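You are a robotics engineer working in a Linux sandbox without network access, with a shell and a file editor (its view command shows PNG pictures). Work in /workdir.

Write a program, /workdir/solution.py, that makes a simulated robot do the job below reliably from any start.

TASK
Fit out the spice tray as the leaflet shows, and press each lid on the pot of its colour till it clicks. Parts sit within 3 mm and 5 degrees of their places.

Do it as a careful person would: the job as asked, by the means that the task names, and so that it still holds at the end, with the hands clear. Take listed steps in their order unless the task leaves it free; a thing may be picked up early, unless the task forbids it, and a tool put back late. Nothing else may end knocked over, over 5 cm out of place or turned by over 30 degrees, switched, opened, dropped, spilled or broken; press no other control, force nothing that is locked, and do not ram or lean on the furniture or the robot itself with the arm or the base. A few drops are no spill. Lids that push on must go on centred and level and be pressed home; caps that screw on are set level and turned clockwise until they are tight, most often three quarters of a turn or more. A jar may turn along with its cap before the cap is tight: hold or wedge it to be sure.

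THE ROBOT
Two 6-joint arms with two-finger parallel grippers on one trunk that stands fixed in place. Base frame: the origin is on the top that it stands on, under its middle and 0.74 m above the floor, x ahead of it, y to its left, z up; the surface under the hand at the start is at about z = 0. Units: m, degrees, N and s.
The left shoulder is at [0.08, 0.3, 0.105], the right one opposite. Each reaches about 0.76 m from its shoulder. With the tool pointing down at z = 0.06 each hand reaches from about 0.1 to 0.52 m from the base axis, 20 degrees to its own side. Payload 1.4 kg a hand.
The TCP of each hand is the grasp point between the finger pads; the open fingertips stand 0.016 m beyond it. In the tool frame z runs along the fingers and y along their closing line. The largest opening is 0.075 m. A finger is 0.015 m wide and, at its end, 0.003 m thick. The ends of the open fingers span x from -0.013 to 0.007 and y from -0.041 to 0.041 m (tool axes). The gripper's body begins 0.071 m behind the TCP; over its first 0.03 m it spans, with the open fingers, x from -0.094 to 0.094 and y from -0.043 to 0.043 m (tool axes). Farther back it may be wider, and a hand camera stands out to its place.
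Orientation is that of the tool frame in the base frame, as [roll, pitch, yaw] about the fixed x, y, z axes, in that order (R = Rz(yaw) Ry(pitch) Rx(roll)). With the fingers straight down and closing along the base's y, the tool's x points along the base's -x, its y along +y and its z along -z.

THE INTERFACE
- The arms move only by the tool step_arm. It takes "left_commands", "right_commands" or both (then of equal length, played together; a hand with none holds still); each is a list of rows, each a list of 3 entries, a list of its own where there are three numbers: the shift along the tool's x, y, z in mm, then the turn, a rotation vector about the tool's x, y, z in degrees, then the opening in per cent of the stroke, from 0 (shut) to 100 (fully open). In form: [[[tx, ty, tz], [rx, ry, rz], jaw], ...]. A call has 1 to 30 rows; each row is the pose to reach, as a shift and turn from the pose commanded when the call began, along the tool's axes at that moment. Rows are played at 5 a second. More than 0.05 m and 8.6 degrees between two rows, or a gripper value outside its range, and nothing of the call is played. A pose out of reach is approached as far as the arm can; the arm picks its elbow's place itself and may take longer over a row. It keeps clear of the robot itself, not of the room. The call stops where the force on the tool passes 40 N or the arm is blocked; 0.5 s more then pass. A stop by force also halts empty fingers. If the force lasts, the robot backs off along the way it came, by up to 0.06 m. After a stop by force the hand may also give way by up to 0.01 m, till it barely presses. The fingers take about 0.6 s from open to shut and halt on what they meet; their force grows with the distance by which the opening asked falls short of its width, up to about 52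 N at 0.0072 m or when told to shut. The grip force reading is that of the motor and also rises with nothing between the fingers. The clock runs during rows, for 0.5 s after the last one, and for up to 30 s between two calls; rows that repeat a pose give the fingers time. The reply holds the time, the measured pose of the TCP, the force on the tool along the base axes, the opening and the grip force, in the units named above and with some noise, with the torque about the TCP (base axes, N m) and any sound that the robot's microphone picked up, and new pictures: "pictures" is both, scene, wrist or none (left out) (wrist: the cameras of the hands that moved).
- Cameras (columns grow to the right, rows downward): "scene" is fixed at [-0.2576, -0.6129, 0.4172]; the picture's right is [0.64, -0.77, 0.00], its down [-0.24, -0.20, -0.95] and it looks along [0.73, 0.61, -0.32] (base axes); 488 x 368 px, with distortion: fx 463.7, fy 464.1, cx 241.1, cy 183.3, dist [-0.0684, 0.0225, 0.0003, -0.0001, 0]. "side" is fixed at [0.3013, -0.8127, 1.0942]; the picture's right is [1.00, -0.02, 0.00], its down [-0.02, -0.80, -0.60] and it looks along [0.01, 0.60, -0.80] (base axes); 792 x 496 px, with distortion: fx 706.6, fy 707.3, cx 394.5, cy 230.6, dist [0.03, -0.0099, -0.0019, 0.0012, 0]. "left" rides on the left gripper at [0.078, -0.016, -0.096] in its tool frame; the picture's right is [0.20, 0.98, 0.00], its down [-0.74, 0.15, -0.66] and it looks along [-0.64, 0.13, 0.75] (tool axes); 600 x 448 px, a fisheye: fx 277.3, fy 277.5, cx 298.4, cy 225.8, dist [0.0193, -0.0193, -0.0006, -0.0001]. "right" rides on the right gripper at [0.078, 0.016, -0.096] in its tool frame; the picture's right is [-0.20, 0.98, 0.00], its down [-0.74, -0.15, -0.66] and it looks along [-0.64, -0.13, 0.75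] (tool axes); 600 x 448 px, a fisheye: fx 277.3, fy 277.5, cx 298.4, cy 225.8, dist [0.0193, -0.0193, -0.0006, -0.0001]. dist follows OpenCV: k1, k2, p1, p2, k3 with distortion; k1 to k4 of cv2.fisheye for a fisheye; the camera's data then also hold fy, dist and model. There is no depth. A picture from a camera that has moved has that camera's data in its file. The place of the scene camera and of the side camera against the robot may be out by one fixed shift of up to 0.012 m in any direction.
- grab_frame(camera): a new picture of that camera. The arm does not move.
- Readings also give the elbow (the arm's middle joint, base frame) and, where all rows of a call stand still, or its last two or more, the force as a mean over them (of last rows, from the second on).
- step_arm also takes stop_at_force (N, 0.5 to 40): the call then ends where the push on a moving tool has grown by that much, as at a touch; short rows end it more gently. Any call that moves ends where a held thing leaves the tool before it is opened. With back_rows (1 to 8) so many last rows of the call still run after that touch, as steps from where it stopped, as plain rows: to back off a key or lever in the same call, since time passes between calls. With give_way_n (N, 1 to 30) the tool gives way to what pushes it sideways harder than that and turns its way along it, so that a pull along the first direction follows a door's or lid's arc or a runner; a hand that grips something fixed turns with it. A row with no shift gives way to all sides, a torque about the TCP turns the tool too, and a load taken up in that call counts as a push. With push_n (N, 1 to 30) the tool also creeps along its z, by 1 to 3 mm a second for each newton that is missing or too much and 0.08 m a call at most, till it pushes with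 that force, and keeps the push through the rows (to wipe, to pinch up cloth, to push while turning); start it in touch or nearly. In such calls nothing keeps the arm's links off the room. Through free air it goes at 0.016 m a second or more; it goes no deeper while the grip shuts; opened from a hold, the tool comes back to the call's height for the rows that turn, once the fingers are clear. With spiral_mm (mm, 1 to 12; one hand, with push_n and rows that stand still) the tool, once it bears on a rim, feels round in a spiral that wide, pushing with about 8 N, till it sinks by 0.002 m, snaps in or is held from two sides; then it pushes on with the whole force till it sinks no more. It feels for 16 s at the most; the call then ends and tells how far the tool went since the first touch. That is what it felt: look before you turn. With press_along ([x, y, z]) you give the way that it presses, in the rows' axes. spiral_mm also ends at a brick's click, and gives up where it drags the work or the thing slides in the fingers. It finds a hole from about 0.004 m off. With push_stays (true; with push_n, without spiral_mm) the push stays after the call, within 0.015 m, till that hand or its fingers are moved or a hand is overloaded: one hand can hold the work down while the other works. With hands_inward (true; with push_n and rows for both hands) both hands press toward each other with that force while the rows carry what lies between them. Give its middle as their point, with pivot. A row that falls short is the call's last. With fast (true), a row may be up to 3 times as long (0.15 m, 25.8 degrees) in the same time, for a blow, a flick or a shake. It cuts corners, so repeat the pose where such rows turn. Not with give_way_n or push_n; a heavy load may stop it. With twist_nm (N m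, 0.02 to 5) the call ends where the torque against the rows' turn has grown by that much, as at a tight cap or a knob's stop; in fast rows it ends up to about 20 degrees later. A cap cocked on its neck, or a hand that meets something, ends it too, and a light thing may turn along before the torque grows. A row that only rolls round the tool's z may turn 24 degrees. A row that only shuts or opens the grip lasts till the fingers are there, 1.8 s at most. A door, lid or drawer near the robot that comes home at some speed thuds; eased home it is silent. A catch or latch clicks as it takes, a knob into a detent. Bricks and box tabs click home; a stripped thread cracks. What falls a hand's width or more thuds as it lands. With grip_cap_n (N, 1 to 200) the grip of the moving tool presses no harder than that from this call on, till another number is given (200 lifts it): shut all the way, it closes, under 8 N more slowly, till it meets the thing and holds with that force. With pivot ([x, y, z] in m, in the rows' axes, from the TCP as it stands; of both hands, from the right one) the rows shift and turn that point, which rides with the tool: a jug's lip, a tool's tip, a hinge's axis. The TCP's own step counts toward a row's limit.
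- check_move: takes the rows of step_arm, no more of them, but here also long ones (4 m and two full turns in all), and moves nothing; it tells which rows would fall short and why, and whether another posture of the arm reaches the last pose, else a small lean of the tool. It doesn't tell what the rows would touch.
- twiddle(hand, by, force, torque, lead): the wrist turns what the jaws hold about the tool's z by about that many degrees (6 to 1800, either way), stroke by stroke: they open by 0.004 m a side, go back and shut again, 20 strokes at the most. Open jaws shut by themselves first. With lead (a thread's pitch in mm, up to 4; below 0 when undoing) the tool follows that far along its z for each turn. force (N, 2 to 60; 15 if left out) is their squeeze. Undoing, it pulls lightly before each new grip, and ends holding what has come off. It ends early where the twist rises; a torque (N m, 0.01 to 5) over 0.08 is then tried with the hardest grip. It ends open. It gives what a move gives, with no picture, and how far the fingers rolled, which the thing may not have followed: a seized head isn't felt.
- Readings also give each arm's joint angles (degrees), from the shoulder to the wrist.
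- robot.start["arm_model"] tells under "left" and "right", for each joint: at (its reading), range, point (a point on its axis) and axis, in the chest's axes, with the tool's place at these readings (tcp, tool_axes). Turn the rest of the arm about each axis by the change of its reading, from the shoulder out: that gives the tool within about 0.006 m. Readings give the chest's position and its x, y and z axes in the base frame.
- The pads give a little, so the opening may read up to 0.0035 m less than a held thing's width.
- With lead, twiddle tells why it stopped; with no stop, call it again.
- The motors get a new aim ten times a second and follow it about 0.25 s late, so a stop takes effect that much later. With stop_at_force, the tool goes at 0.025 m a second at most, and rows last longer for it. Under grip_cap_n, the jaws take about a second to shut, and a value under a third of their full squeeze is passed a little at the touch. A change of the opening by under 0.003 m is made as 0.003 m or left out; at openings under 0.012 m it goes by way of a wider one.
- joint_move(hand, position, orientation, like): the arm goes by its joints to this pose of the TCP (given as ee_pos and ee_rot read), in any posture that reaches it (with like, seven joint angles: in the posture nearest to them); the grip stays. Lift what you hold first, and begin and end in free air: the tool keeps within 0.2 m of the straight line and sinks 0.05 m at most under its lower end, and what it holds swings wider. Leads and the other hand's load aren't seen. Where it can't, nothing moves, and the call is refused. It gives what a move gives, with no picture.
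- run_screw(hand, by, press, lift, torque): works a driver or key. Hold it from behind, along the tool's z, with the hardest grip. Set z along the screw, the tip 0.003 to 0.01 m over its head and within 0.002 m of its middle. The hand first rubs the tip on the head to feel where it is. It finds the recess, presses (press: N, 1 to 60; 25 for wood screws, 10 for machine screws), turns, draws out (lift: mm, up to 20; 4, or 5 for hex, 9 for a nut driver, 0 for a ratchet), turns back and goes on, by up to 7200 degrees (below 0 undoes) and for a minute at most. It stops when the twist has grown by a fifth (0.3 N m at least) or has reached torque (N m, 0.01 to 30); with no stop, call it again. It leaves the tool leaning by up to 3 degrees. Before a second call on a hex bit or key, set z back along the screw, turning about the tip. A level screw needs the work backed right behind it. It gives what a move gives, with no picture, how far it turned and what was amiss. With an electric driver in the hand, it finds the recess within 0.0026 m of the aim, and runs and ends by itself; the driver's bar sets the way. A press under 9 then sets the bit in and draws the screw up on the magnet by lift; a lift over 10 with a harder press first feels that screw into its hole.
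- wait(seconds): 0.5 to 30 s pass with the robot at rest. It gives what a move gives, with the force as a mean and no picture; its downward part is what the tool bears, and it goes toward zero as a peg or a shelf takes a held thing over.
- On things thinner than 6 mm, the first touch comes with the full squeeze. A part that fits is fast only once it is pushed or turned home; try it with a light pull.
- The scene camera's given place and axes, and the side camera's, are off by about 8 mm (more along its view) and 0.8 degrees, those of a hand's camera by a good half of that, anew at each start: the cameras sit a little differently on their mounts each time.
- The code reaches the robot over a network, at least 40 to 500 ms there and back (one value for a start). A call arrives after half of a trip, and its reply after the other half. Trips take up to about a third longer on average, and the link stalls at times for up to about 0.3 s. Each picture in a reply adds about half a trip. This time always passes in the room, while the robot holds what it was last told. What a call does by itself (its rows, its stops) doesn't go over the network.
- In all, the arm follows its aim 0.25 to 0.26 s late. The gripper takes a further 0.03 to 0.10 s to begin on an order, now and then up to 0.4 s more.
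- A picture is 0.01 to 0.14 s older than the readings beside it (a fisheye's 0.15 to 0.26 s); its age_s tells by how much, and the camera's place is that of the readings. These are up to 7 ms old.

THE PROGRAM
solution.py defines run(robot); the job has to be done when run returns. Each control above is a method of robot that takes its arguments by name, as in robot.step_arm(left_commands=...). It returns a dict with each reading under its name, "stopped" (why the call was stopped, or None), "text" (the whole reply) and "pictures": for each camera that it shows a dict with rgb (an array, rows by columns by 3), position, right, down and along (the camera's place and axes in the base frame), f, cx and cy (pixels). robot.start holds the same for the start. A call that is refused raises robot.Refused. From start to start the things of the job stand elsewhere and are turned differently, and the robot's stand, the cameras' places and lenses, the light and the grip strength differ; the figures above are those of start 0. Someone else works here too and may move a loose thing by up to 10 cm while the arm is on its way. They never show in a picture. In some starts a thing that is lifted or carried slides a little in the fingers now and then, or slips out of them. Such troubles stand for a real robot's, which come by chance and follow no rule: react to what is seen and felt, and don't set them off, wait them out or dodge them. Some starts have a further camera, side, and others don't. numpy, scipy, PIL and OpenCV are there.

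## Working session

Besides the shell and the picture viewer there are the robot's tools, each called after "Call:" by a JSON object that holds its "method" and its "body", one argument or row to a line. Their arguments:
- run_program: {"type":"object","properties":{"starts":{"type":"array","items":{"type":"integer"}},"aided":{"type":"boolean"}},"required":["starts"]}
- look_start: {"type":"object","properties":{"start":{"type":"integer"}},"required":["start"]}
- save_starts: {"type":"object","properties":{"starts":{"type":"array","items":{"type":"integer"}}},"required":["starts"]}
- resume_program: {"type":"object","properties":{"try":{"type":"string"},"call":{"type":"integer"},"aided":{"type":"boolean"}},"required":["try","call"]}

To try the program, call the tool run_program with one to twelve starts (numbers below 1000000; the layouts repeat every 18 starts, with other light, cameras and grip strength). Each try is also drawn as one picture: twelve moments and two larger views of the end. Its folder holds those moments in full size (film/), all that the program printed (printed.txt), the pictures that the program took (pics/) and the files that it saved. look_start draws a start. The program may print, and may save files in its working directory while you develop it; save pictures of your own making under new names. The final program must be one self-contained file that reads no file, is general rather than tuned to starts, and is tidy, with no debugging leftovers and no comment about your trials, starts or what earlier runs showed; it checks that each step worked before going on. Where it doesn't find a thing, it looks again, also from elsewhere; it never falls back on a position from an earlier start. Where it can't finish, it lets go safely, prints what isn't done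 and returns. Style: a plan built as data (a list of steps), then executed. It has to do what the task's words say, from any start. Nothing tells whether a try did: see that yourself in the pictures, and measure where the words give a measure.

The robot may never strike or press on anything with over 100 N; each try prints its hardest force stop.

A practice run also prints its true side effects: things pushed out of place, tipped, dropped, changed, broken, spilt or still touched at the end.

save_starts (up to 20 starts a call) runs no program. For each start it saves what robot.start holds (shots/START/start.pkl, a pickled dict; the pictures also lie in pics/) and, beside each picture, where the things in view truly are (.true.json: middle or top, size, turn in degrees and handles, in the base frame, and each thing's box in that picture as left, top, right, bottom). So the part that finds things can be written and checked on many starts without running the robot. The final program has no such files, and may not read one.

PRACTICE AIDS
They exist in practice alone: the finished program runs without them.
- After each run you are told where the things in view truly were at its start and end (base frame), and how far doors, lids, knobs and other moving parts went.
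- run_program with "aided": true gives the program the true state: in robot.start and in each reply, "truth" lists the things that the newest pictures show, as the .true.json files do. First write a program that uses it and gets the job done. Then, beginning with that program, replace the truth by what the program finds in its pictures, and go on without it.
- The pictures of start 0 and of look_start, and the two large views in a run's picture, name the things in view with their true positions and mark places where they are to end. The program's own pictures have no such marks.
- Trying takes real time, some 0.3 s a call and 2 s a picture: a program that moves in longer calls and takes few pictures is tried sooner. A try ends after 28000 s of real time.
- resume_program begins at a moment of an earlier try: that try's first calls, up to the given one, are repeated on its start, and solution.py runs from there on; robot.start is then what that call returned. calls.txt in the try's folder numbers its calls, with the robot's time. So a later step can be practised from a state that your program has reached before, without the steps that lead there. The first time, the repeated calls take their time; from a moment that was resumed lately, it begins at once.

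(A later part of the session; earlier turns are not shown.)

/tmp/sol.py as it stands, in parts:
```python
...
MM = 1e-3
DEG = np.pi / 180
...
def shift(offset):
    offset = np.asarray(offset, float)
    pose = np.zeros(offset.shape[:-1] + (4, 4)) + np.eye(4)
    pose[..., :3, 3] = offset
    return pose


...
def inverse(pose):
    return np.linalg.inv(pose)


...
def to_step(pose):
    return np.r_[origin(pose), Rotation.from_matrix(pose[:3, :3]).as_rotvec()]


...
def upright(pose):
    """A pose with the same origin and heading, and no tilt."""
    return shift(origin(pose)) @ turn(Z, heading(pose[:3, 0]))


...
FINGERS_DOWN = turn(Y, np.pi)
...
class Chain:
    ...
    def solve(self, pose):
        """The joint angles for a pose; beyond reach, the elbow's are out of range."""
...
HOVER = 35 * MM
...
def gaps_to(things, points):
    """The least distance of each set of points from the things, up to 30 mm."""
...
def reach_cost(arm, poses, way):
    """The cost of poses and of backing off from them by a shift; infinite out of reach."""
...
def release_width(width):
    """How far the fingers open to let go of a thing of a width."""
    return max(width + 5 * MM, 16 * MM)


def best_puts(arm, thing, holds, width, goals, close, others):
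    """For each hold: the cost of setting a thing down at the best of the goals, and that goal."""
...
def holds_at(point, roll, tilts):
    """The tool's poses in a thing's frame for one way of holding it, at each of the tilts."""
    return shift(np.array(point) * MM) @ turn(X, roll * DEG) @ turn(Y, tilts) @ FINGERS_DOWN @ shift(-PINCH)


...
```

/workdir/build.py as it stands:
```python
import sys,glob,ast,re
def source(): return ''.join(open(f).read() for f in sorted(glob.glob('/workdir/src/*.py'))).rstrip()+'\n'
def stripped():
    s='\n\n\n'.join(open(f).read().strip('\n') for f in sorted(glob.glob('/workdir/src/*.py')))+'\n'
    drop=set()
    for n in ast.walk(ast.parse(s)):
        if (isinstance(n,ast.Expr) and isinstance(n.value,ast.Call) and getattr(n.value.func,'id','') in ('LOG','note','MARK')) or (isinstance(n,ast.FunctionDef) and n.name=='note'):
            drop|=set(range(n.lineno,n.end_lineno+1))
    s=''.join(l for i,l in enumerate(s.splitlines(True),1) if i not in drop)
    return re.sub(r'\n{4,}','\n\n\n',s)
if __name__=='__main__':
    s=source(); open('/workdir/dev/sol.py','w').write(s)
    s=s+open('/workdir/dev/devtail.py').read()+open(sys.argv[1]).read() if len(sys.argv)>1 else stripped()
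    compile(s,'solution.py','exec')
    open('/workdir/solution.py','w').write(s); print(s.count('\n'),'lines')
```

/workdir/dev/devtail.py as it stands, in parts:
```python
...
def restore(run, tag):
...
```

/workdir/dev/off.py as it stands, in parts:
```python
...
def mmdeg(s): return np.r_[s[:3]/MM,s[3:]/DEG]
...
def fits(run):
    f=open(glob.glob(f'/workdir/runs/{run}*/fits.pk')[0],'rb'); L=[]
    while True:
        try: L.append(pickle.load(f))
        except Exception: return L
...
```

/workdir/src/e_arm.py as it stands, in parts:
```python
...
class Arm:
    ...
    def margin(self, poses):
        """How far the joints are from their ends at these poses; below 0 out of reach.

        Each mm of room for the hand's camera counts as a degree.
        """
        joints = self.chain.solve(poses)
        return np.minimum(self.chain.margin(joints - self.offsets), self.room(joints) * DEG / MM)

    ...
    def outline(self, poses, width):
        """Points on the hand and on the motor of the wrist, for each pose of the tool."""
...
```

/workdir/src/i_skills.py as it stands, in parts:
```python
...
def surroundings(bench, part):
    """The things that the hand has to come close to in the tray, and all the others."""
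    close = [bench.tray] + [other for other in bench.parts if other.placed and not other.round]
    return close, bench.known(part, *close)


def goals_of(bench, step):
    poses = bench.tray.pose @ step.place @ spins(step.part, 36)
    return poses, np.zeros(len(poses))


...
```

```bash
cd /workdir && cat src/g_planning.py
```

```text
# ---------------------------------------------------------------- planning grasps and ways

PINCH = np.array([-1, 0, 10]) * MM      # the point between the pads that is put on a thing
FINGERTIP = np.array([0, 0, 16]) * MM
HOVER = 35 * MM
SAFE_HEIGHT = 80 * MM
BARRED = 200                            # the cost of a grasp that is out of the question
SLANT = 22 * MM                         # how much lower a divider's far end goes in than its near end

# The ways to hold each kind of thing: the width between the pads and the point that they pinch
# (mm), the hand's roll about the thing's x and its largest tilt about y (degrees), and a cost.
# The first ones suit the work in the tray; a lying divider is taken by its edges.
EDGE_HOLDS = [(28, (40, 8, 14), -90, 5, 2), (28, (40, -8, 14), 90, 5, 3),
              (28, (-40, 8, 14), -90, 5, 3), (28, (-40, -8, 14), 90, 5, 3)]
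HOLDS = {
    "pot": [(44, (0, 0, 36.5), 0, 20, 0), (44, (0, 0, 38.5), 0, 50, 0.5), (44, (0, 0, 30), 0, 180, 2),
            (44, (0, 0, 11), 0, 180, 4)],
    "lid": [(14, (0, 0, 17.5), 0, 20, 0), (14, (0, 0, 19.5), 0, 40, 0.5), (44, (0, 0, 7), 0, 180, 6)],
    "long divider": [(4, (-12, 0, 20), 0, 40, 0), *EDGE_HOLDS],
    "short divider": [(4, (-24, 0, 21), 0, 40, 0), *EDGE_HOLDS]}

# The tilts (degrees) at which each kind of thing may be let go, and their costs.
RELEASES = {"pot": [(0, 0), (12, 1), (24, 4), (90, 25)],
            "lid": [(0, 0), (15, 0.7), (30, 2.5), (45, 6), (60, 12)],
            "long divider": [(0, 0), (90, 25)], "short divider": [(0, 0), (90, 25)]}


@dataclass
class Grasp:
    arm: Arm
    width: float            # of the thing between the pads
    hold: np.ndarray        # the tool's pose in the thing's frame
    pose: np.ndarray        # the thing's pose, turned so that the hold lies as planned
    opening: float          # of the fingers on their way to the thing
    cost: float


def gaps_to(things, points):
    """The least distance of each set of points from the things, up to 30 mm."""
    gaps = np.full(points.shape[:-1], 30 * MM)
    for thing in things:
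        near = norm(points - thing.centre) < thing.radius + 30 * MM
        if near.any():
            local = carry(inverse(thing.pose), points[near])
            if thing.kind == "tray":
                distance = np.min([solid.distance(local) for solid in thing.solids], 0)
            else:
                distance = thing.distance(local)
            gaps[near] = np.minimum(gaps[near], distance)
    return np.minimum(gaps, points[..., 2]).min(-1)


def excess(value, limit, scale):
    return (np.maximum(value - limit, 0) / scale) ** 2


def reach_cost(arm, poses, way):
    """The cost of poses and of backing off from them by a shift; infinite out of reach."""
    margin = np.minimum(arm.margin(poses), arm.margin(shift(way) @ poses))
    cost = (excess(-margin, -12 * DEG, 6 * DEG) + (arm.chain.solve(poses)[..., 5] / 2) ** 2
            + (tilt_of(poses @ FINGERS_DOWN) / (45 * DEG)) ** 2)
    leeway = 2 * DEG if arm.load else 0
    return np.where((margin > 3 * DEG - leeway) & (tilt_of(poses @ FINGERS_DOWN) < 62 * DEG + leeway),
                    cost, np.inf)


def room_cost(arm, poses, way, width, close, others, leeway):
    """The cost of crowding other things at poses and on the way back from them.

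    The hand is meant to come close to some things; it only must not touch those.
    """
    points = arm.outline(poses, width)
    points = np.concatenate([points + share * way[..., None, :] for share in (0, 0.4, 1)], -2)
    gaps, narrows = gaps_to(others, points), gaps_to(close, points)
    cloths = 0              # they lie a hand's width beyond the boards
    for board in (thing for thing in others if thing.kind == "board"):
        outside = points[..., 1] * np.sign(board.centre[1]) - abs(board.centre[1]) - 0.245
        cloths += 10 * np.any((outside > 0) & (points[..., 2] < 0.06), -1)
    feet = norm((abs(points) - abs(arm.chain.base))[..., :2]) + np.maximum(points[..., 2] - 0.11, 0)
    cost = (excess(-gaps, -14 * MM, 6 * MM) + excess(-narrows, -2.5 * MM, 1.5 * MM)
            + excess(-feet.min(-1), -95 * MM, 12 * MM) + cloths)
    least = 0 if arm.load else 2 * MM
    return np.where((gaps > least - leeway) & (narrows > least - MM), cost, np.inf)


def best_poses(arm, poses, way, width, close, others, cost=0, leeway=0):
    """For each row of a table of tool poses: the cost of its best pose, and which that is."""
    way = way + 0 * origin(poses)
    cost = cost + reach_cost(arm, poses, way)
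    total, rows = np.full(cost.shape, np.inf), np.arange(len(cost))[:, None]
    for batch in np.array_split(np.argsort(cost, 1), max(1, cost.shape[1] // 8), 1):
        due = np.zeros(cost.shape, bool)
        due[rows, batch] = cost[rows, batch] < total.min(1, keepdims=True)
        if due.any():
            total[due] = cost[due] + room_cost(arm, poses[due], way[due], width, close, others, leeway)
    return total.min(1), total.argmin(1)


def spins(thing, count):
    """The turns about its own axis that leave a thing as it is."""
    count = count if thing.round else 2
    return turn(Z, np.arange(count) * 2 * np.pi / count)


def nearest_spin(thing, pose, like):
    """Of the poses that look like the given one, the one turned most like another."""
    options = pose @ spins(thing, 720)
    return options[np.argmax(options[:, :3, 0] @ like[:3, 0] + options[:, :3, 1] @ like[:3, 1])]


def release_width(width):
    """How far the fingers open to let go of a thing of a width."""
    return max(width + 5 * MM, 16 * MM)


def best_puts(arm, thing, holds, width, goals, close, others):
    """For each hold: the cost of setting a thing down at the best of the goals, and that goal."""
    poses, costs = goals
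    if not thing.round:
        slanted = poses @ shift(HOVER * Z) @ turn(Y, SLANT / thing.radius / 2)
        costs = costs + reach_cost(arm, slanted @ holds[:, None], 0 * Z)
    cost, choice = best_poses(arm, poses @ holds[:, None], HOVER * Z, release_width(width),
                              close, others, costs)
    return cost, poses[choice]


def doubt_cost(arm, thing, poses, others):
    """The cost of poses from which a thing is hidden, or from which it was tried in vain."""
    sights = origin(poses @ arm.mount)[..., None, :] - thing.centre
    unseen = gaps_to(others, thing.centre + sights * np.linspace(0.15, 0.9, 12)[:, None]) < 3 * MM
    repeats = sum(cost * (distance_between(poses, tried) < 12 * MM) for tried, cost in thing.tried)
    return np.where(unseen, np.inf, repeats)


def holds_at(point, roll, tilts):
    """The tool's poses in a thing's frame for one way of holding it, at each of the tilts."""
    return shift(np.array(point) * MM) @ turn(X, roll * DEG) @ turn(Y, tilts) @ FINGERS_DOWN @ shift(-PINCH)


def best_grasp(arms, thing, goals, close, others, direct, leeway=0):
    """The best way to take a thing so that it can be set down at one of the goals, or None.

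    A direct grasp is one that suits the work in the tray.  With leeway, the fingers open
    less, and may brush what is near.
    """
    options, turned = [], thing.pose @ spins(thing, 36)
    for arm in arms:
        for width, point, roll, limit, cost in HOLDS[thing.kind][:1 + thing.round if direct else None]:
            tilts = np.arange(-limit, limit + 1, 10 if thing.round else 5) * DEG
            holds = holds_at(point, roll, tilts)
            poses, opening = turned @ holds[:, None], (width + 16) * MM - leeway
            costs, spin = best_poses(arm, poses, -HOVER * poses[..., :3, 2], opening, [thing],
                                     close + others, doubt_cost(arm, thing, poses, close + others), leeway)
            costs += cost + direct * (tilts / (25 * DEG)) ** 2
            able = np.isfinite(costs)
            if able.any():
                costs[able] += best_puts(arm, thing, holds[able], width * MM, goals, close, others)[0]
                best = costs.argmin()
                options.append(Grasp(arm, width * MM, holds[best], turned[spin[best]], opening,
                                     costs[best]))
    return min((grasp for grasp in options if grasp.cost < np.inf), key=lambda grasp: grasp.cost,
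               default=None)


def best_handover(giver, taker):
    """The grasp by which one hand takes by its faces the divider that the other holds by its edges."""
    part, held = giver.load, inverse(giver.grip)
    width, point, *_ = HOLDS[part.kind][0]
    holds = turn(Z, np.pi * (held[0, 3] < 0)) @ holds_at(point, 0, np.array([-20, -10, 0]) * DEG)
    x, y, yaw, slant, roll = grid((0.18, 0.24, 0.3), (-0.06, 0, 0.06), range(0, 360, 15), (-15, 0, 15),
                                  (-55, -45, -35, 35, 45, 55))
    poses = (shift(np.c_[x, y, 0 * x + 0.14])
             @ turn(Z, yaw * DEG) @ turn(Y, slant * DEG) @ turn(X, roll * DEG))
    costs = sum(reach_cost(arm, tools, -2 * HOVER * tools[..., :3, 2])
                for arm, tools in ((giver, poses @ held), (taker, poses @ holds[:, None])))
    hold, pose = np.unravel_index((costs + [[0], [1], [2]]).argmin(), costs.shape)
    return Grasp(taker, width * MM, holds[hold], poses[pose], 22 * MM, costs[hold, pose])


def best_shove(arm, thing, others):
    """The cost, the tool's first pose and the shift with which shut fingers push a thing
    into the open, to where the arm reaches it well."""
    spokes, length = Tube.circle(1, 0.13), thing.radius + 50 * MM
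    rings = thing.centre + 0.8 * thing.radius * spokes
    crowding = sum(excess(-gaps_to(others, rings + share * length * spokes[:, None]), -10 * MM, 5 * MM)
                   for share in np.linspace(0.2, 1, 5))
    ends = thing.centre + length * spokes
    crowding[(norm(ends - arm.chain.base) > 0.46) | (ends[:, 0] < 0.14)] = np.inf
    freest = np.argsort(crowding)[:12]
    tips = thing.centre - (thing.radius + 12 * MM) * spokes[freest] - 3 * MM * Z
    ways = length * spokes[freest]
    yaw, pitch, roll = grid(range(0, 360, 30), (-20, 0, 20), (-15, 0, 15))
    poses = (shift(tips)[:, None] @ turn(Z, yaw * DEG) @ turn(Y, pitch * DEG) @ turn(X, roll * DEG)
             @ FINGERS_DOWN @ shift(-FINGERTIP))
    costs = crowding[freest, None] + room_cost(arm, poses, ways[:, None], 0, [], others, 0)
    costs, choice = best_poses(arm, poses, HOVER * Z, 0, [thing], others,
                               costs + reach_cost(arm, poses, ways[:, None]))
    best = costs.argmin()
    return costs[best], poses[best, choice[best]], ways[best]


def resting_goals(arms, thing, others):
    """Poses in which a thing may be set aside on a free, flat spot, and their costs.

    Spots that both arms reach well come first.  A thing that cannot be stood up in one go
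    is laid down so that the next grasp can do it.
    """
    boards = [other for other in others if other.kind == "board"]
    spots = np.stack(grid(np.arange(0.16, 0.42, 0.015), np.arange(-0.42, 0.42, 0.015), [0.0]), -1)
    patches = spots[:, None] + thing.radius * 1.2 * np.r_[Tube.circle(1, 0.4), [0 * Z]]
    on_board = np.array([gaps_to(boards, patch[:, None] + 10 * MM * Z) < 0 for patch in patches])
    levels = BOARD_TOP * on_board.all(1)
    room = gaps_to([other for other in others if other.kind != "board"],
                   patches + (levels[:, None, None] + 25 * MM) * Z)
    radii = np.array([norm(spots - arm.chain.base) for arm in arms])
    costs = (excess(radii.max(0), 0.3, 0.15) + excess(-radii.min(0), -0.25, 0.05)
             + excess(-room, -25 * MM, 10 * MM))
    costs[(on_board.any(1) != on_board.all(1)) | (room < 4 * MM)] = np.inf
    poses, prices = [], []
    for _ in range(4):
        best = costs.argmin()
        for tilt, price in RELEASES[thing.kind]:
            for sign in {1, 1 - 2 * (tilt > 0)}:
                turns = turn(Z, np.arange(18) * 20 * DEG) @ turn(Y if thing.round else X, sign * tilt * DEG)
                options = thing.rested(shift(spots[best]) @ turns @ shift(-thing.middle), levels[best])
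                homeward = unit(arms[radii[:, best].argmin()].chain.base - spots[best])
                poses.append(options)
                prices.append(costs[best] + price + (tilt >= 90) * 8 * (1 - options[:, :3, 2] @ homeward))
        costs[norm(spots - spots[best]) < 0.07] = np.inf
    return np.concatenate(poses), np.concatenate(prices)


def bent_back(way, joint, slack_at):
    """A way in joint angles, with one joint turned back smoothly as far as it takes to leave slack."""
    turns, steps = np.arange(0, 42, 3) * DEG, np.arange(len(way))
    needed = turns[np.minimum(slack_at(way[:, None] - np.outer(turns, np.eye(6)[joint])), 0).argmax(1)]
    smooth = np.max(needed - 1.5 * DEG * abs(steps - steps[:, None]), 1)
    return way - np.outer(smooth, np.eye(6)[joint])


def route_to(arm, pose, opening, others):
    """A way to a pose: the elbow keeps the hand off the shoulder, and that lifts it over everything."""
    def clearance(joints):
        poses = arm.chain.forward(joints)
        points = arm.outline(poses, max(opening, arm.width))
        if arm.load:
            points = np.concatenate([points, carry(poses @ arm.grip, arm.load.corners)], -2)
        margins = arm.chain.margin(joints - arm.offsets)
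        slack = np.minimum(gaps_to(others, points) - 15 * MM, points[..., 2].min(-1) - SAFE_HEIGHT)
        return np.where(margins < np.minimum(margins[:, :1], 2 * DEG) - 1e-6, -1, slack)

    ends = np.array([arm.joints + arm.offsets, arm.chain.solve(pose)])
    if norm(origin(pose) - origin(arm.pose)) < 20 * MM and np.ptp(ends, axis=0).max() < 15 * DEG:
        return np.array([arm.pose, pose])
    room = min(*arm.room(ends) - MM, 12 * MM)
    way = bent_back(np.linspace(*ends, 21), 2, lambda joints: arm.room(joints) - room)
    return arm.chain.forward(np.r_[ends[:1], bent_back(way, 1, clearance), ends[1:]])
```

```bash
cd /workdir && cat dev/devtail.py | head -70; cat > /tmp/t5.py <<'E'
import sys; sys.path.insert(0,'/workdir/dev')
from off import *
for run,call in (('046_start134',258),('046_start165',270)):
    bench,plan=restore(run,'s12'); step=plan[0]; arm=bench.arms[0]; lid=step.part
    f=[f for f in fits(run) if f[0]==call and f[1]=='load'][0]
    tool=f[4]@inverse(arm.mount); lid.pose=f[7]; arm.grip=inverse(tool)@f[7]; arm.load=lid; arm.span=.014
    print(run,lid.name,mmdeg(to_step(inverse(arm.grip)@FINGERS_DOWN)))
    close,others=surroundings(bench,lid); poses=goals_of(bench,step)[0]@inverse(arm.grip)
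    print('reach',reach_cost(arm,poses,HOVER*Z))
    print('margin',arm.margin(poses)/DEG)
    pts=arm.outline(poses,release_width(.014))
    for th in close+others:
        g=gaps_to([th],pts)/MM
        if g.min()<3: print(th.name,g.round(0))
    print(best_puts(arm,lid,inverse(arm.grip)[None],.014,goals_of(bench,step),close,others)[0])
E
python /tmp/t5.py
```

```text
# ======== development only ========
import pickle as _pickle, time as _time, os as _os, types as _types, glob as _glob
np.set_printoptions(precision=2, suppress=True, linewidth=200)
class _Proxy:
    def __init__(s, robot):
        s._r = robot; s.start = robot.start; s.Refused = robot.Refused; s.n = 0
        s.f = open('log.pk', 'wb'); _pickle.dump(('start', {}, robot.start), s.f)
        s.last = robot.start; DEV['robot'] = s
    def __getattr__(s, name):
        def call(**kw):
            r = getattr(s._r, name)(**kw); s.n += 1; s.last = r
            _pickle.dump((name, kw, r), s.f); s.f.flush()
            if r.get('truth'): TRUTH.update({(t['name'] if t['name'] != 'short divider' else t['name'] + str(i)): t for i, t in enumerate(r['truth'])})
            return r
        return call
TRUTH = {}; DEV = {}
class _P(_pickle.Pickler):
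    def persistent_id(s, o):
        if isinstance(o, _Proxy): return ('robot',)
        if isinstance(o, (type, _types.FunctionType)) and globals().get(o.__name__) is o: return ('g', o.__name__)
        if isinstance(o, View): return ('none',)
        if isinstance(o, dict) and 'pictures' in o and 'clock' in o and o['pictures']: return ('v', {k: v for k, v in o.items() if k != 'pictures'})
class _U(_pickle.Unpickler):
    def persistent_load(s, p): return DEV.get('robot') if p[0] == 'robot' else globals()[p[1]] if p[0] == 'g' else p[1] if p[0] == 'v' else None
def checkpoint(tag, state):
    n = DEV['robot'].n
    with open('ck_%s_%d.pk' % (tag, n), 'wb') as f: _P(f).dump((n, state))
    LOG('checkpoint', tag)
def restore(run, tag):
    f = sorted(_glob.glob('/workdir/runs/%s*/ck_%s_*.pk' % (run, tag)))[0]
    n, state = _U(open(f, 'rb')).load()
    if DEV.get('robot'): DEV['robot'].n = n
    b = state[0]
    if not hasattr(b, 'witness'):
        b.witness = None
        st = _pickle.load(open(_glob.glob('/workdir/runs/%s*/log.pk' % run)[0], 'rb'))[2]
        for a in b.arms: a.chain = Chain(st, a.side)
    for t in b.fixtures + b.parts + [b.tray]:
        t.dropped = getattr(t, 'dropped', False); t.base = getattr(t, 'base', None); t.placed = t.placed or t.kind == 'tray'
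        t.tried = [x for x in getattr(t, 'tried', []) if isinstance(x, tuple)]
    for t in b.parts + [b.tray]:
        new = make_tray() if t.kind == 'tray' else make_pot(t.colour) if t.kind == 'pot' else make_lid(t.colour) if t.kind == 'lid' else make_divider(t.kind)
        for k, v in new.__dict__.items():
            if k not in ('pose', 'merit', 'placed', 'tried') or k not in t.__dict__: setattr(t, k, v)
    for t in b.fixtures:
        for so in t.solids: so.blunt = False
    for a in b.arms: a.fell_short = False
    return state
def md(s): return np.r_[s[:3] / MM, s[3:] / DEG]
def LOG(*a):
    r = DEV['robot']
    with open('dev.txt', 'a') as f: print('[%d t%.0f]' % (r.n, r.last.get('clock', 0)), *a, file=f)
def overlay(v, items, scale=2, box=None, g=.75):
    a = (255 * (np.clip(v.image, 0, 255) / 255) ** g).astype(np.uint8); x0, y0, x1, y1 = box or (0, 0, 600, 448)
    x0 = max(0, x0); y0 = max(0, y0)
    a = cv2.resize(a[y0:y1, x0:x1], None, fx=scale, fy=scale, interpolation=cv2.INTER_CUBIC)
    for th, pose, oth in items:
        p, _, _ = visible_edges(v, th, pose, oth)
        for u in v.project(carry(inverse(v.pose) @ pose, p)) if len(p) else ():
            c = (int(round((u[0] - x0 + .5) * scale - .5)), int(round((u[1] - y0 + .5) * scale - .5))); cv2.circle(a, c, 1 if scale > 2 else 0, (0, 255, 255), -1)
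    return a
def note(what, thing, view, pose, *scores):
    if 'robot' not in DEV: return
    if what in ('stock', 'find'):
        if what == 'stock' and pose is None: return
        LOG(what, thing.name, None if pose is None else (origin(pose @ shift(thing.middle)) / MM).round(0), None if pose is None else 'tilt %.0f' % (tilt_of(pose) / DEG), np.array(scores)); return
    before = view.tool @ view.arm.grip if what == 'load' else thing.pose
    anchor = frame(view.tool[:3, :3] if what == 'load' else np.eye(3), origin(before @ shift(thing.middle)))
046_start134 green lid [-2.02 -0.02 29.47  0.01 -6.22  0.13]
reach [inf inf inf inf inf inf inf inf inf inf inf inf inf inf inf inf inf inf inf inf inf inf inf inf inf inf inf inf inf inf inf inf inf inf inf inf]
margin [  8.4    8.33   8.2    8.     7.74   7.42   7.04   6.62   5.19  -5.09 -15.44 -25.83 -36.27 -46.73 -57.2  -56.31 -45.84 -35.38 -24.95 -14.56  -4.22   6.06   6.61   7.04   7.42   7.75   8.01   8.21
   8.34   8.41   8.45   8.45   8.45   8.45   8.45   8.44]
[inf]
046_start165 green lid [ 0.75 -0.06 30.04 -0.   -7.67 -0.12]
reach [inf inf inf inf inf inf inf inf inf inf inf inf inf inf inf inf inf inf inf inf inf inf inf inf inf inf inf inf inf inf inf inf inf inf inf inf]
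margin [ 10.84  10.42   9.87   9.22   8.48   7.66   6.78   5.88   4.98   0.   -10.31 -20.67 -31.06 -41.48 -51.9  -62.33 -51.24 -40.82 -30.41 -20.02  -9.67   0.64   5.06   5.96   6.86   7.74   8.55   9.29
   9.93  10.47  10.88  11.18  11.36  11.41  11.34  11.15]
[inf]
```

```bash
cd /workdir && cat > /tmp/t5.py <<'E'
import sys; sys.path.insert(0,'/workdir/dev')
from off import *
for run,call in (('046_start134',258),('046_start165',270)):
    bench,plan=restore(run,'s12'); step=plan[0]; arm=bench.arms[0]; lid=step.part
    f=[f for f in fits(run) if f[0]==call and f[1]=='load'][0]; lid.pose=upright(f[7])@shift(-.033*Z)
    print(arm.chain.range.T/DEG)
    close,others=surroundings(bench,lid)
    for t in (0,-6,-10,-15,-20,-30):
        hold=holds_at((0,0,17.5),0,np.array([t*DEG]))
        poses=goals_of(bench,step)[0]@hold
        m=arm.margin(shift(HOVER*Z)@poses); k=m.argmax()
        print(t,'hover margin',m[k]/DEG,'goal',arm.margin(poses[k])/DEG,(arm.chain.solve(shift(HOVER*Z)@poses[k])-arm.offsets)/DEG,best_puts(arm,lid,hold,.014,goals_of(bench,step),close,others)[0])
E
python /tmp/t5.py
```

```text
[[-148.    -88.     31.76  -88.      2.   -118.  ]
 [ 173.    118.    175.     88.    178.    118.  ]]
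0 hover margin 3.36316236466402 goal 8.33955245496065 [  44.76   40.6    53.12   84.64   88.14 -109.66] [4.59]
-6 hover margin -2.3822984691391635 goal 7.6141703872657605 [ 42.75  46.86  41.36  90.38  82.15 -91.68] [inf]
-10 hover margin 7.7315387141627046 goal 17.764100365515862 [39.6  46.95 41.14 80.27 88.91  5.07] [2.56]
-15 hover margin 19.046679232390595 goal 27.625128779537256 [39.75 38.61 55.81 68.95 89.31  5.11] [2.31]
-20 hover margin 28.694742178773108 goal 36.703364716073786 [39.92 32.11 66.98 59.31 89.74  5.12] [2.57]
-30 hover margin 46.28906715402544 goal 53.92530039275794 [40.27 21.6  85.12 41.71 90.63  5.03] [3.08]
[[-148.    -88.     31.75  -88.      2.   -118.  ]
 [ 173.    118.    175.     88.    178.    118.  ]]
0 hover margin 3.4058558457445023 goal 3.466319089004375 [  28.99   36.02   61.29   84.59   89.29 -114.53] [4.62]
-6 hover margin -1.0388880783108325 goal 8.922770095676839 [ 26.26  46.98  41.81  89.04  84.88 -47.12] [inf]
-10 hover margin 8.407497746226904 goal 17.45658376392446 [23.94 42.22 50.07 79.59 89.35  0.39] [2.4]
-15 hover margin 18.375860665326513 goal 26.61599640997016 [23.95 35.08 62.19 69.62 89.37  0.38] [2.29]
-20 hover margin 27.401831889521453 goal 35.27449072278233 [23.96 29.07 72.22 60.6  89.4   0.37] [2.55]
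-30 hover margin 44.329815969254575 goal 51.98414770876251 [23.99 18.99 89.24 43.67 89.44  0.34] [3.06]
```

```bash
cd /workdir && python build.py dev/x_full.py && python dev/lint.py 108; sed -n '/^def press_home/,/^def trim/p' solution.py
```

```text
2396 lines
unused top: set()
unused methods/attrs: set() set()
unused in edges {'eye'}
2274 lines
def press_home(arm, home):
    """Press the held lid till it is heard to click: firmly, then harder, and failing that ease off."""
    for force in (21, 26, 0):
        if not arm.load.placed:
            press(arm, home, force)


def cap(bench, step):
    """Set a lid on its pot and press it till it clicks; as long as it lands on the rim, try beside."""
    lid, pot = step.part, step.base
    if lid.placed:
        return
    arm, place = bring(bench, step)
    aside = place @ ASIDE if arm.margin(over(bench, arm, place @ ASIDE, 30 * MM)) > 0 else place
    for nudge in NUDGES:
        bench.confirm_placed(pot, steer(bench, arm, aside, 30 * MM))
        seat = beside(bench, pot, place) @ shift(nudge)
        steer(bench, arm, seat, 16 * MM)
        align(bench, arm, seat, PLUG_DEPTH + 3 * MM, 1.2 * MM)
        home = shift(-(PLUG_DEPTH + 3 * MM) * Z) @ arm.target
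        press(arm, home, 2, 0.1)
        if -5 * MM < measure(bench, arm.look(), seat)[2, 3] < 3.2 * MM:
            press_home(arm, home)
        if lid.placed:
            break
        arm.go(shift(16 * MM * Z) @ home, gain=0, pace=0.3)
    else:
        raise Setback(f"the {lid.name} does not go on its pot")
    unite(lid, pot)
    pot.pose = bench.tray.pose @ shift((PLUG_DEPTH - POT_HEIGHT) * Z) @ place
    recentre(bench, arm, place, home)
    leave(bench, arm, place)


def trim(bench, step):
```

Call:
{"method": "run_program", "body": {
  "starts": [138,140,141,142,144,145,146,148]
}}

```text
start 138: the program ran to its end; ended at 817 s after 492 calls; force stops 0; side effects: none; picture: runs/047_start138/film.png
truly, at the start (base frame, m): spice tray middle [0.273, -0.036, 0.018], turned -1.0 degrees; long divider middle [0.396, 0.205, 0.032], turned -90.0 degrees; short divider middle [0.353, 0.205, 0.032], turned -90.0 degrees; short divider middle [0.439, 0.205, 0.032], turned -90.0 degrees; red spice pot middle [0.409, -0.348, 0.039], turned -88.0 degrees; yellow spice pot middle [0.442, -0.194, 0.021], turned 95.0 degrees; green spice pot middle [0.322, -0.176, 0.039], turned 157.0 degrees; blue spice pot middle [0.252, -0.403, 0.039], turned 72.0 degrees; orange spice pot middle [0.182, -0.233, 0.021], turned -57.0 degrees; black spice pot middle [0.396, -0.289, 0.039], turned -84.0 degrees; red pot lid middle [0.283, 0.09, 0.03], turned -94.0 degrees; yellow pot lid middle [0.167, 0.141, 0.022], turned 35.0 degrees; green pot lid middle [0.288, 0.205, 0.03], turned -90.0 degrees; blue pot lid middle [0.293, 0.337, 0.021], turned -72.0 degrees; orange pot lid middle [0.369, 0.338, 0.02], turned 128.0 degrees; black pot lid middle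 [0.212, 0.205, 0.03], turned -90.0 degrees
truly, at the end (base frame, m): spice tray middle [0.273, -0.035, 0.018], turned 0.0 degrees; long divider middle [0.273, -0.035, 0.022], turned 0.0 degrees; short divider middle [0.301, -0.035, 0.022], turned -90.0 degrees; short divider middle [0.245, -0.035, 0.022], turned -90.0 degrees; red spice pot middle [0.217, -0.006, 0.029], turned -31.0 degrees; yellow spice pot middle [0.273, -0.006, 0.029], turned 124.0 degrees; green spice pot middle [0.329, -0.007, 0.029], turned 177.0 degrees; blue spice pot middle [0.217, -0.061, 0.029], turned -136.0 degrees; orange spice pot middle [0.273, -0.062, 0.029], turned 91.0 degrees; black spice pot middle [0.329, -0.063, 0.029], turned -12.0 degrees; red pot lid middle [0.217, -0.006, 0.056], turned -153.0 degrees; yellow pot lid middle [0.273, -0.006, 0.056], turned 136.0 degrees; green pot lid middle [0.329, -0.007, 0.056], turned -140.0 degrees; blue pot lid middle [0.217, -0.061, 0.056], turned -171.0 degrees; orange pot lid middle [0.273, -0.062, 0.056], turned 36.0 degrees; black pot lid middle [0.329, -0.063, 0.056], turned -134.0 degrees
setback: the hand does not get to the orange pot
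setback: the red lid is not where it was
all steps are done

start 140: the program ran to its end; ended at 1113 s after 639 calls; force stops 0; side effects: none; picture: runs/047_start140/film.png
truly, at the start (base frame, m): spice tray middle [0.348, -0.09, 0.018], turned -90.0 degrees; long divider middle [0.446, 0.155, 0.032], turned -90.0 degrees; short divider middle [0.403, 0.155, 0.032], turned -90.0 degrees; short divider middle [0.489, 0.155, 0.032], turned -90.0 degrees; red spice pot middle [0.29, -0.388, 0.039], turned -140.0 degrees; yellow spice pot middle [0.36, -0.509, 0.022], turned -179.0 degrees; green spice pot middle [0.268, -0.24, 0.039], turned 56.0 degrees; blue spice pot middle [0.457, -0.29, 0.021], turned 124.0 degrees; orange spice pot middle [0.355, -0.223, 0.039], turned 11.0 degrees; black spice pot middle [0.174, -0.32, 0.022], turned -74.0 degrees; red pot lid middle [0.316, 0.049, 0.03], turned -24.0 degrees; yellow pot lid middle [0.24, 0.05, 0.03], turned 139.0 degrees; green pot lid middle [0.338, 0.155, 0.03], turned -90.0 degrees; blue pot lid middle [0.38, 0.264, 0.03], turned 58.0 degrees; orange pot lid middle [0.216, 0.262, 0.021], turned 136.0 degrees; black pot lid middle [0.262, 0.155, 0.03], turned -90.0 degrees
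truly, at the end (base frame, m): spice tray middle [0.358, -0.096, 0.018], turned -89.0 degrees; long divider middle [0.358, -0.096, 0.022], turned -89.0 degrees; short divider middle [0.359, -0.124, 0.022], turned -179.0 degrees; short divider middle [0.358, -0.068, 0.022], turned 1.0 degrees; red spice pot middle [0.384, -0.038, 0.029], turned -64.0 degrees; yellow spice pot middle [0.385, -0.095, 0.029], turned -126.0 degrees; green spice pot middle [0.386, -0.151, 0.029], turned 92.0 degrees; blue spice pot middle [0.327, -0.04, 0.029], turned 159.0 degrees; orange spice pot middle [0.33, -0.096, 0.029], turned 10.0 degrees; black spice pot middle [0.332, -0.151, 0.029], turned 101.0 degrees; red pot lid middle [0.384, -0.038, 0.056], turned -35.0 degrees; yellow pot lid middle [0.385, -0.095, 0.056], turned 112.0 degrees; green pot lid middle [0.386, -0.151, 0.056], turned -87.0 degrees; blue pot lid middle [0.327, -0.04, 0.056], turned 27.0 degrees; orange pot lid middle [0.33, -0.096, 0.056], turned 100.0 degrees; black pot lid middle [0.332, -0.151, 0.056], turned -161.0 degrees
setback: the blue lid is not where it was
all steps are done

start 141: the program ran to its end; ended at 978 s after 516 calls; force stops 0; side effects: none; picture: runs/047_start141/film.png
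truly, at the start (base frame, m): spice tray middle [0.331, -0.037, 0.018], turned -89.0 degrees; long divider middle [0.446, 0.205, 0.032], turned -90.0 degrees; short divider middle [0.403, 0.205, 0.032], turned -90.0 degrees; short divider middle [0.489, 0.205, 0.032], turned -90.0 degrees; red spice pot middle [0.244, -0.257, 0.039], turned 1.0 degrees; yellow spice pot middle [0.452, -0.159, 0.021], turned -174.0 degrees; green spice pot middle [0.172, -0.343, 0.022], turned 91.0 degrees; blue spice pot middle [0.514, -0.343, 0.021], turned -169.0 degrees; orange spice pot middle [0.31, -0.291, 0.039], turned -89.0 degrees; black spice pot middle [0.399, -0.235, 0.039], turned 83.0 degrees; red pot lid middle [0.252, 0.095, 0.03], turned 2.0 degrees; yellow pot lid middle [0.482, 0.047, 0.012], turned 117.0 degrees; green pot lid middle [0.338, 0.205, 0.03], turned -90.0 degrees; blue pot lid middle [0.243, 0.298, 0.03], turned 145.0 degrees; orange pot lid middle [0.403, 0.306, 0.03], turned 21.0 degrees; black pot lid middle [0.213, 0.192, 0.02], turned -148.0 degrees
truly, at the end (base frame, m): spice tray middle [0.331, -0.037, 0.018], turned -89.0 degrees; long divider middle [0.331, -0.037, 0.022], turned -89.0 degrees; short divider middle [0.332, -0.065, 0.022], turned 1.0 degrees; short divider middle [0.331, -0.009, 0.022], turned 1.0 degrees; red spice pot middle [0.36, 0.019, 0.029], turned 58.0 degrees; yellow spice pot middle [0.359, -0.036, 0.029], turned -137.0 degrees; green spice pot middle [0.36, -0.092, 0.029], turned 112.0 degrees; blue spice pot middle [0.302, 0.02, 0.029], turned -125.0 degrees; orange spice pot middle [0.304, -0.037, 0.029], turned 36.0 degrees; black spice pot middle [0.304, -0.093, 0.029], turned 93.0 degrees; red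 pot lid middle [0.36, 0.019, 0.056], turned -9.0 degrees; yellow pot lid middle [0.359, -0.036, 0.056], turned 95.0 degrees; green pot lid middle [0.36, -0.092, 0.056], turned -109.0 degrees; blue pot lid middle [0.302, 0.02, 0.056], turned 39.0 degrees; orange pot lid middle [0.304, -0.037, 0.056], turned -33.0 degrees; black pot lid middle [0.304, -0.093, 0.056], turned 40.0 degrees
all steps are done

start 142: the program ran to its end; ended at 1162 s after 669 calls; force stops 0; side effects: none; picture: runs/047_start142/film.png
truly, at the start (base frame, m): spice tray middle [0.369, -0.115, 0.018], turned 12.0 degrees; long divider middle [0.446, 0.155, 0.032], turned -90.0 degrees; short divider middle [0.403, 0.155, 0.032], turned -90.0 degrees; short divider middle [0.489, 0.155, 0.032], turned -90.0 degrees; red spice pot middle [0.23, -0.344, 0.021], turned 164.0 degrees; yellow spice pot middle [0.461, -0.435, 0.039], turned -164.0 degrees; green spice pot middle [0.456, -0.349, 0.039], turned 161.0 degrees; blue spice pot middle [0.355, -0.438, 0.039], turned -140.0 degrees; orange spice pot middle [0.421, -0.256, 0.039], turned 83.0 degrees; black spice pot middle [0.385, -0.338, 0.039], turned 2.0 degrees; red pot lid middle [0.488, 0.053, 0.03], turned -83.0 degrees; yellow pot lid middle [0.262, 0.079, 0.03], turned -90.0 degrees; green pot lid middle [0.328, 0.015, 0.016], turned -28.0 degrees; blue pot lid middle [0.338, 0.231, 0.03], turned -90.0 degrees; orange pot lid middle [0.263, 0.268, 0.03], turned -80.0 degrees; black pot lid middle [0.262, 0.155, 0.03], turned -90.0 degrees
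truly, at the end (base frame, m): spice tray middle [0.358, -0.109, 0.018], turned 7.0 degrees; long divider middle [0.358, -0.108, 0.022], turned 7.0 degrees; short divider middle [0.386, -0.105, 0.022], turned -83.0 degrees; short divider middle [0.33, -0.112, 0.022], turned -83.0 degrees; red spice pot middle [0.298, -0.088, 0.029], turned -152.0 degrees; yellow spice pot middle [0.354, -0.083, 0.029], turned -104.0 degrees; green spice pot middle [0.41, -0.074, 0.029], turned -138.0 degrees; blue spice pot middle [0.306, -0.142, 0.029], turned -140.0 degrees; orange spice pot middle [0.363, -0.136, 0.029], turned 47.0 degrees; black spice pot middle [0.416, -0.13, 0.029], turned 88.0 degrees; red pot lid middle [0.298, -0.088, 0.056], turned -106.0 degrees; yellow pot lid middle [0.354, -0.083, 0.056], turned -124.0 degrees; green pot lid middle [0.41, -0.074, 0.056], turned -37.0 degrees; blue pot lid middle [0.306, -0.142, 0.056], turned -140.0 degrees; orange pot lid middle [0.363, -0.136, 0.056], turned -153.0 degrees; black pot lid middle [0.416, -0.13, 0.056], turned -109.0 degrees
all steps are done

start 144: the program ran to its end; ended at 1027 s after 502 calls; force stops 0; side effects: none; picture: runs/047_start144/film.png
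truly, at the start (base frame, m): spice tray middle [0.348, -0.04, 0.018], turned -90.0 degrees; long divider middle [0.446, 0.205, 0.032], turned -90.0 degrees; short divider middle [0.403, 0.205, 0.032], turned -90.0 degrees; short divider middle [0.489, 0.205, 0.032], turned -90.0 degrees; red spice pot middle [0.332, -0.187, 0.039], turned 176.0 degrees; yellow spice pot middle [0.489, -0.358, 0.039], turned 177.0 degrees; green spice pot middle [0.235, -0.241, 0.021], turned 114.0 degrees; blue spice pot middle [0.347, -0.399, 0.039], turned 8.0 degrees; orange spice pot middle [0.3, -0.338, 0.039], turned 162.0 degrees; black spice pot middle [0.373, -0.248, 0.039], turned -83.0 degrees; red pot lid middle [0.348, 0.091, 0.03], turned 81.0 degrees; yellow pot lid middle [0.231, 0.095, 0.03], turned 169.0 degrees; green pot lid middle [0.465, 0.056, 0.012], turned -142.0 degrees; blue pot lid middle [0.369, 0.311, 0.03], turned -132.0 degrees; orange pot lid middle [0.27, 0.297, 0.03], turned -104.0 degrees; black pot lid middle [0.236, 0.217, 0.03], turned 63.0 degrees
truly, at the end (base frame, m): spice tray middle [0.35, -0.039, 0.018], turned -89.0 degrees; long divider middle [0.35, -0.039, 0.022], turned -89.0 degrees; short divider middle [0.35, -0.067, 0.022], turned 1.0 degrees; short divider middle [0.35, -0.011, 0.022], turned 1.0 degrees; red spice pot middle [0.377, 0.017, 0.029], turned -154.0 degrees; yellow spice pot middle [0.378, -0.038, 0.029], turned -126.0 degrees; green spice pot middle [0.378, -0.096, 0.029], turned 140.0 degrees; blue spice pot middle [0.321, 0.017, 0.029], turned 167.0 degrees; orange spice pot middle [0.321, -0.04, 0.029], turned -59.0 degrees; black spice pot middle [0.322, -0.095, 0.029], turned -70.0 degrees; red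 pot lid middle [0.377, 0.017, 0.056], turned 70.0 degrees; yellow pot lid middle [0.378, -0.038, 0.056], turned 146.0 degrees; green pot lid middle [0.378, -0.096, 0.056], turned -127.0 degrees; blue pot lid middle [0.321, 0.017, 0.056], turned 180.0 degrees; orange pot lid middle [0.321, -0.04, 0.056], turned -150.0 degrees; black pot lid middle [0.322, -0.095, 0.056], turned 73.0 degrees
all steps are done

start 145: the program ran to its end; ended at 1170 s after 543 calls; force stops 0; side effects: none; picture: runs/047_start145/film.png
truly, at the start (base frame, m): spice tray middle [0.419, -0.005, 0.018], turned -15.0 degrees; long divider middle [0.446, 0.255, 0.032], turned -90.0 degrees; short divider middle [0.403, 0.255, 0.032], turned -90.0 degrees; short divider middle [0.489, 0.255, 0.032], turned -90.0 degrees; red spice pot middle [0.227, -0.216, 0.028], turned -65.0 degrees; yellow spice pot middle [0.511, -0.314, 0.021], turned -117.0 degrees; green spice pot middle [0.23, -0.13, 0.028], turned 162.0 degrees; blue spice pot middle [0.371, -0.329, 0.039], turned 9.0 degrees; orange spice pot middle [0.427, -0.217, 0.039], turned 141.0 degrees; black spice pot middle [0.329, -0.233, 0.039], turned -117.0 degrees; red pot lid middle [0.295, 0.124, 0.021], turned 5.0 degrees; yellow pot lid middle [0.398, 0.161, 0.03], turned 3.0 degrees; green pot lid middle [0.214, 0.137, 0.02], turned -73.0 degrees; blue pot lid middle [0.338, 0.331, 0.03], turned -90.0 degrees; orange pot lid middle [0.253, 0.367, 0.03], turned 14.0 degrees; black pot lid middle [0.274, 0.266, 0.03], turned 73.0 degrees
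truly, at the end (base frame, m): spice tray middle [0.417, -0.004, 0.018], turned -14.0 degrees; long divider middle [0.417, -0.005, 0.022], turned -14.0 degrees; short divider middle [0.445, -0.012, 0.022], turned 76.0 degrees; short divider middle [0.39, 0.002, 0.022], turned -104.0 degrees; red spice pot middle [0.37, 0.036, 0.029], turned 96.0 degrees; yellow spice pot middle [0.424, 0.022, 0.029], turned -96.0 degrees; green spice pot middle [0.478, 0.008, 0.029], turned -118.0 degrees; blue spice pot middle [0.356, -0.017, 0.029], turned 135.0 degrees; orange spice pot middle [0.41, -0.031, 0.029], turned -112.0 degrees; black spice pot middle [0.464, -0.045, 0.029], turned -95.0 degrees; red pot lid middle [0.37, 0.036, 0.056], turned -141.0 degrees; yellow pot lid middle [0.424, 0.022, 0.056], turned -5.0 degrees; green pot lid middle [0.478, 0.008, 0.056], turned 57.0 degrees; blue pot lid middle [0.356, -0.017, 0.056], turned -141.0 degrees; orange pot lid middle [0.41, -0.031, 0.056], turned -84.0 degrees; black pot lid middle [0.464, -0.045, 0.056], turned 3.0 degrees
setback: the yellow pot is not where it was
all steps are done

start 146: the program ran to its end; ended at 902 s after 478 calls; force stops 0; side effects: none; picture: runs/047_start146/film.png
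truly, at the start (base frame, m): spice tray middle [0.332, -0.039, 0.018], turned -95.0 degrees; long divider middle [0.446, 0.205, 0.032], turned -90.0 degrees; short divider middle [0.403, 0.205, 0.032], turned -90.0 degrees; short divider middle [0.489, 0.205, 0.032], turned -90.0 degrees; red spice pot middle [0.288, -0.29, 0.039], turned 123.0 degrees; yellow spice pot middle [0.393, -0.463, 0.022], turned -175.0 degrees; green spice pot middle [0.468, -0.131, 0.021], turned -150.0 degrees; blue spice pot middle [0.288, -0.364, 0.039], turned 38.0 degrees; orange spice pot middle [0.389, -0.242, 0.039], turned -136.0 degrees; black spice pot middle [0.462, -0.291, 0.039], turned -81.0 degrees; red pot lid middle [0.405, 0.096, 0.03], turned -91.0 degrees; yellow pot lid middle [0.302, 0.11, 0.03], turned 17.0 degrees; green pot lid middle [0.289, 0.182, 0.03], turned 89.0 degrees; blue pot lid middle [0.338, 0.281, 0.03], turned -90.0 degrees; orange pot lid middle [0.251, 0.337, 0.021], turned -36.0 degrees; black pot lid middle [0.231, 0.225, 0.03], turned -90.0 degrees
truly, at the end (base frame, m): spice tray middle [0.343, -0.05, 0.018], turned -96.0 degrees; long divider middle [0.343, -0.049, 0.022], turned -96.0 degrees; short divider middle [0.341, -0.077, 0.022], turned -6.0 degrees; short divider middle [0.347, -0.022, 0.022], turned -6.0 degrees; red spice pot middle [0.376, 0.002, 0.029], turned 161.0 degrees; yellow spice pot middle [0.371, -0.052, 0.029], turned -152.0 degrees; green spice pot middle [0.364, -0.108, 0.029], turned -136.0 degrees; blue spice pot middle [0.322, 0.01, 0.029], turned 175.0 degrees; orange spice pot middle [0.315, -0.046, 0.029], turned -14.0 degrees; black spice pot middle [0.309, -0.103, 0.029], turned -8.0 degrees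; red pot lid middle [0.376, 0.002, 0.056], turned -103.0 degrees; yellow pot lid middle [0.371, -0.052, 0.056], turned -13.0 degrees; green pot lid middle [0.364, -0.108, 0.056], turned 62.0 degrees; blue pot lid middle [0.322, 0.01, 0.056], turned -158.0 degrees; orange pot lid middle [0.315, -0.046, 0.056], turned -138.0 degrees; black pot lid middle [0.309, -0.103, 0.056], turned 4.0 degrees
all steps are done

start 148: the program ran to its end; ended at 1016 s after 505 calls; force stops 0; side effects: none; picture: runs/047_start148/film.png
truly, at the start (base frame, m): spice tray middle [0.343, -0.035, 0.018], turned -94.0 degrees; long divider middle [0.444, 0.21, 0.032], turned -88.0 degrees; short divider middle [0.401, 0.208, 0.032], turned -88.0 degrees; short divider middle [0.487, 0.212, 0.032], turned -88.0 degrees; red spice pot middle [0.235, -0.275, 0.021], turned -2.0 degrees; yellow spice pot middle [0.494, -0.403, 0.029], turned -156.0 degrees; green spice pot middle [0.36, -0.216, 0.039], turned -64.0 degrees; blue spice pot middle [0.404, -0.37, 0.039], turned -29.0 degrees; orange spice pot middle [0.454, -0.212, 0.039], turned 37.0 degrees; black spice pot middle [0.217, -0.173, 0.022], turned 88.0 degrees; red pot lid middle [0.356, 0.128, 0.03], turned 47.0 degrees; yellow pot lid middle [0.272, 0.109, 0.03], turned -124.0 degrees; green pot lid middle [0.336, 0.206, 0.03], turned -88.0 degrees; blue pot lid middle [0.333, 0.281, 0.03], turned -88.0 degrees; orange pot lid middle [0.428, 0.341, 0.021], turned -104.0 degrees; black pot lid middle [0.26, 0.202, 0.03], turned -88.0 degrees
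truly, at the end (base frame, m): spice tray middle [0.343, -0.035, 0.018], turned -93.0 degrees; long divider middle [0.342, -0.034, 0.022], turned -93.0 degrees; short divider middle [0.341, -0.062, 0.022], turned -3.0 degrees; short divider middle [0.344, -0.006, 0.022], turned -3.0 degrees; red spice pot middle [0.373, 0.02, 0.029], turned 64.0 degrees; yellow spice pot middle [0.37, -0.035, 0.029], turned -72.0 degrees; green spice pot middle [0.368, -0.093, 0.029], turned -37.0 degrees; blue spice pot middle [0.319, 0.023, 0.029], turned 145.0 degrees; orange spice pot middle [0.315, -0.033, 0.029], turned 64.0 degrees; black spice pot middle [0.312, -0.089, 0.029], turned -164.0 degrees; red pot lid middle [0.373, 0.02, 0.056], turned -3.0 degrees; yellow pot lid middle [0.37, -0.035, 0.056], turned -154.0 degrees; green pot lid middle [0.368, -0.093, 0.056], turned 167.0 degrees; blue pot lid middle [0.319, 0.023, 0.056], turned -139.0 degrees; orange pot lid middle [0.315, -0.033, 0.056], turned -165.0 degrees; black pot lid middle [0.312, -0.089, 0.056], turned -139.0 degrees
setback: the green lid is not held as it has to be
setback: the black lid is not where it was
all steps are done
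```

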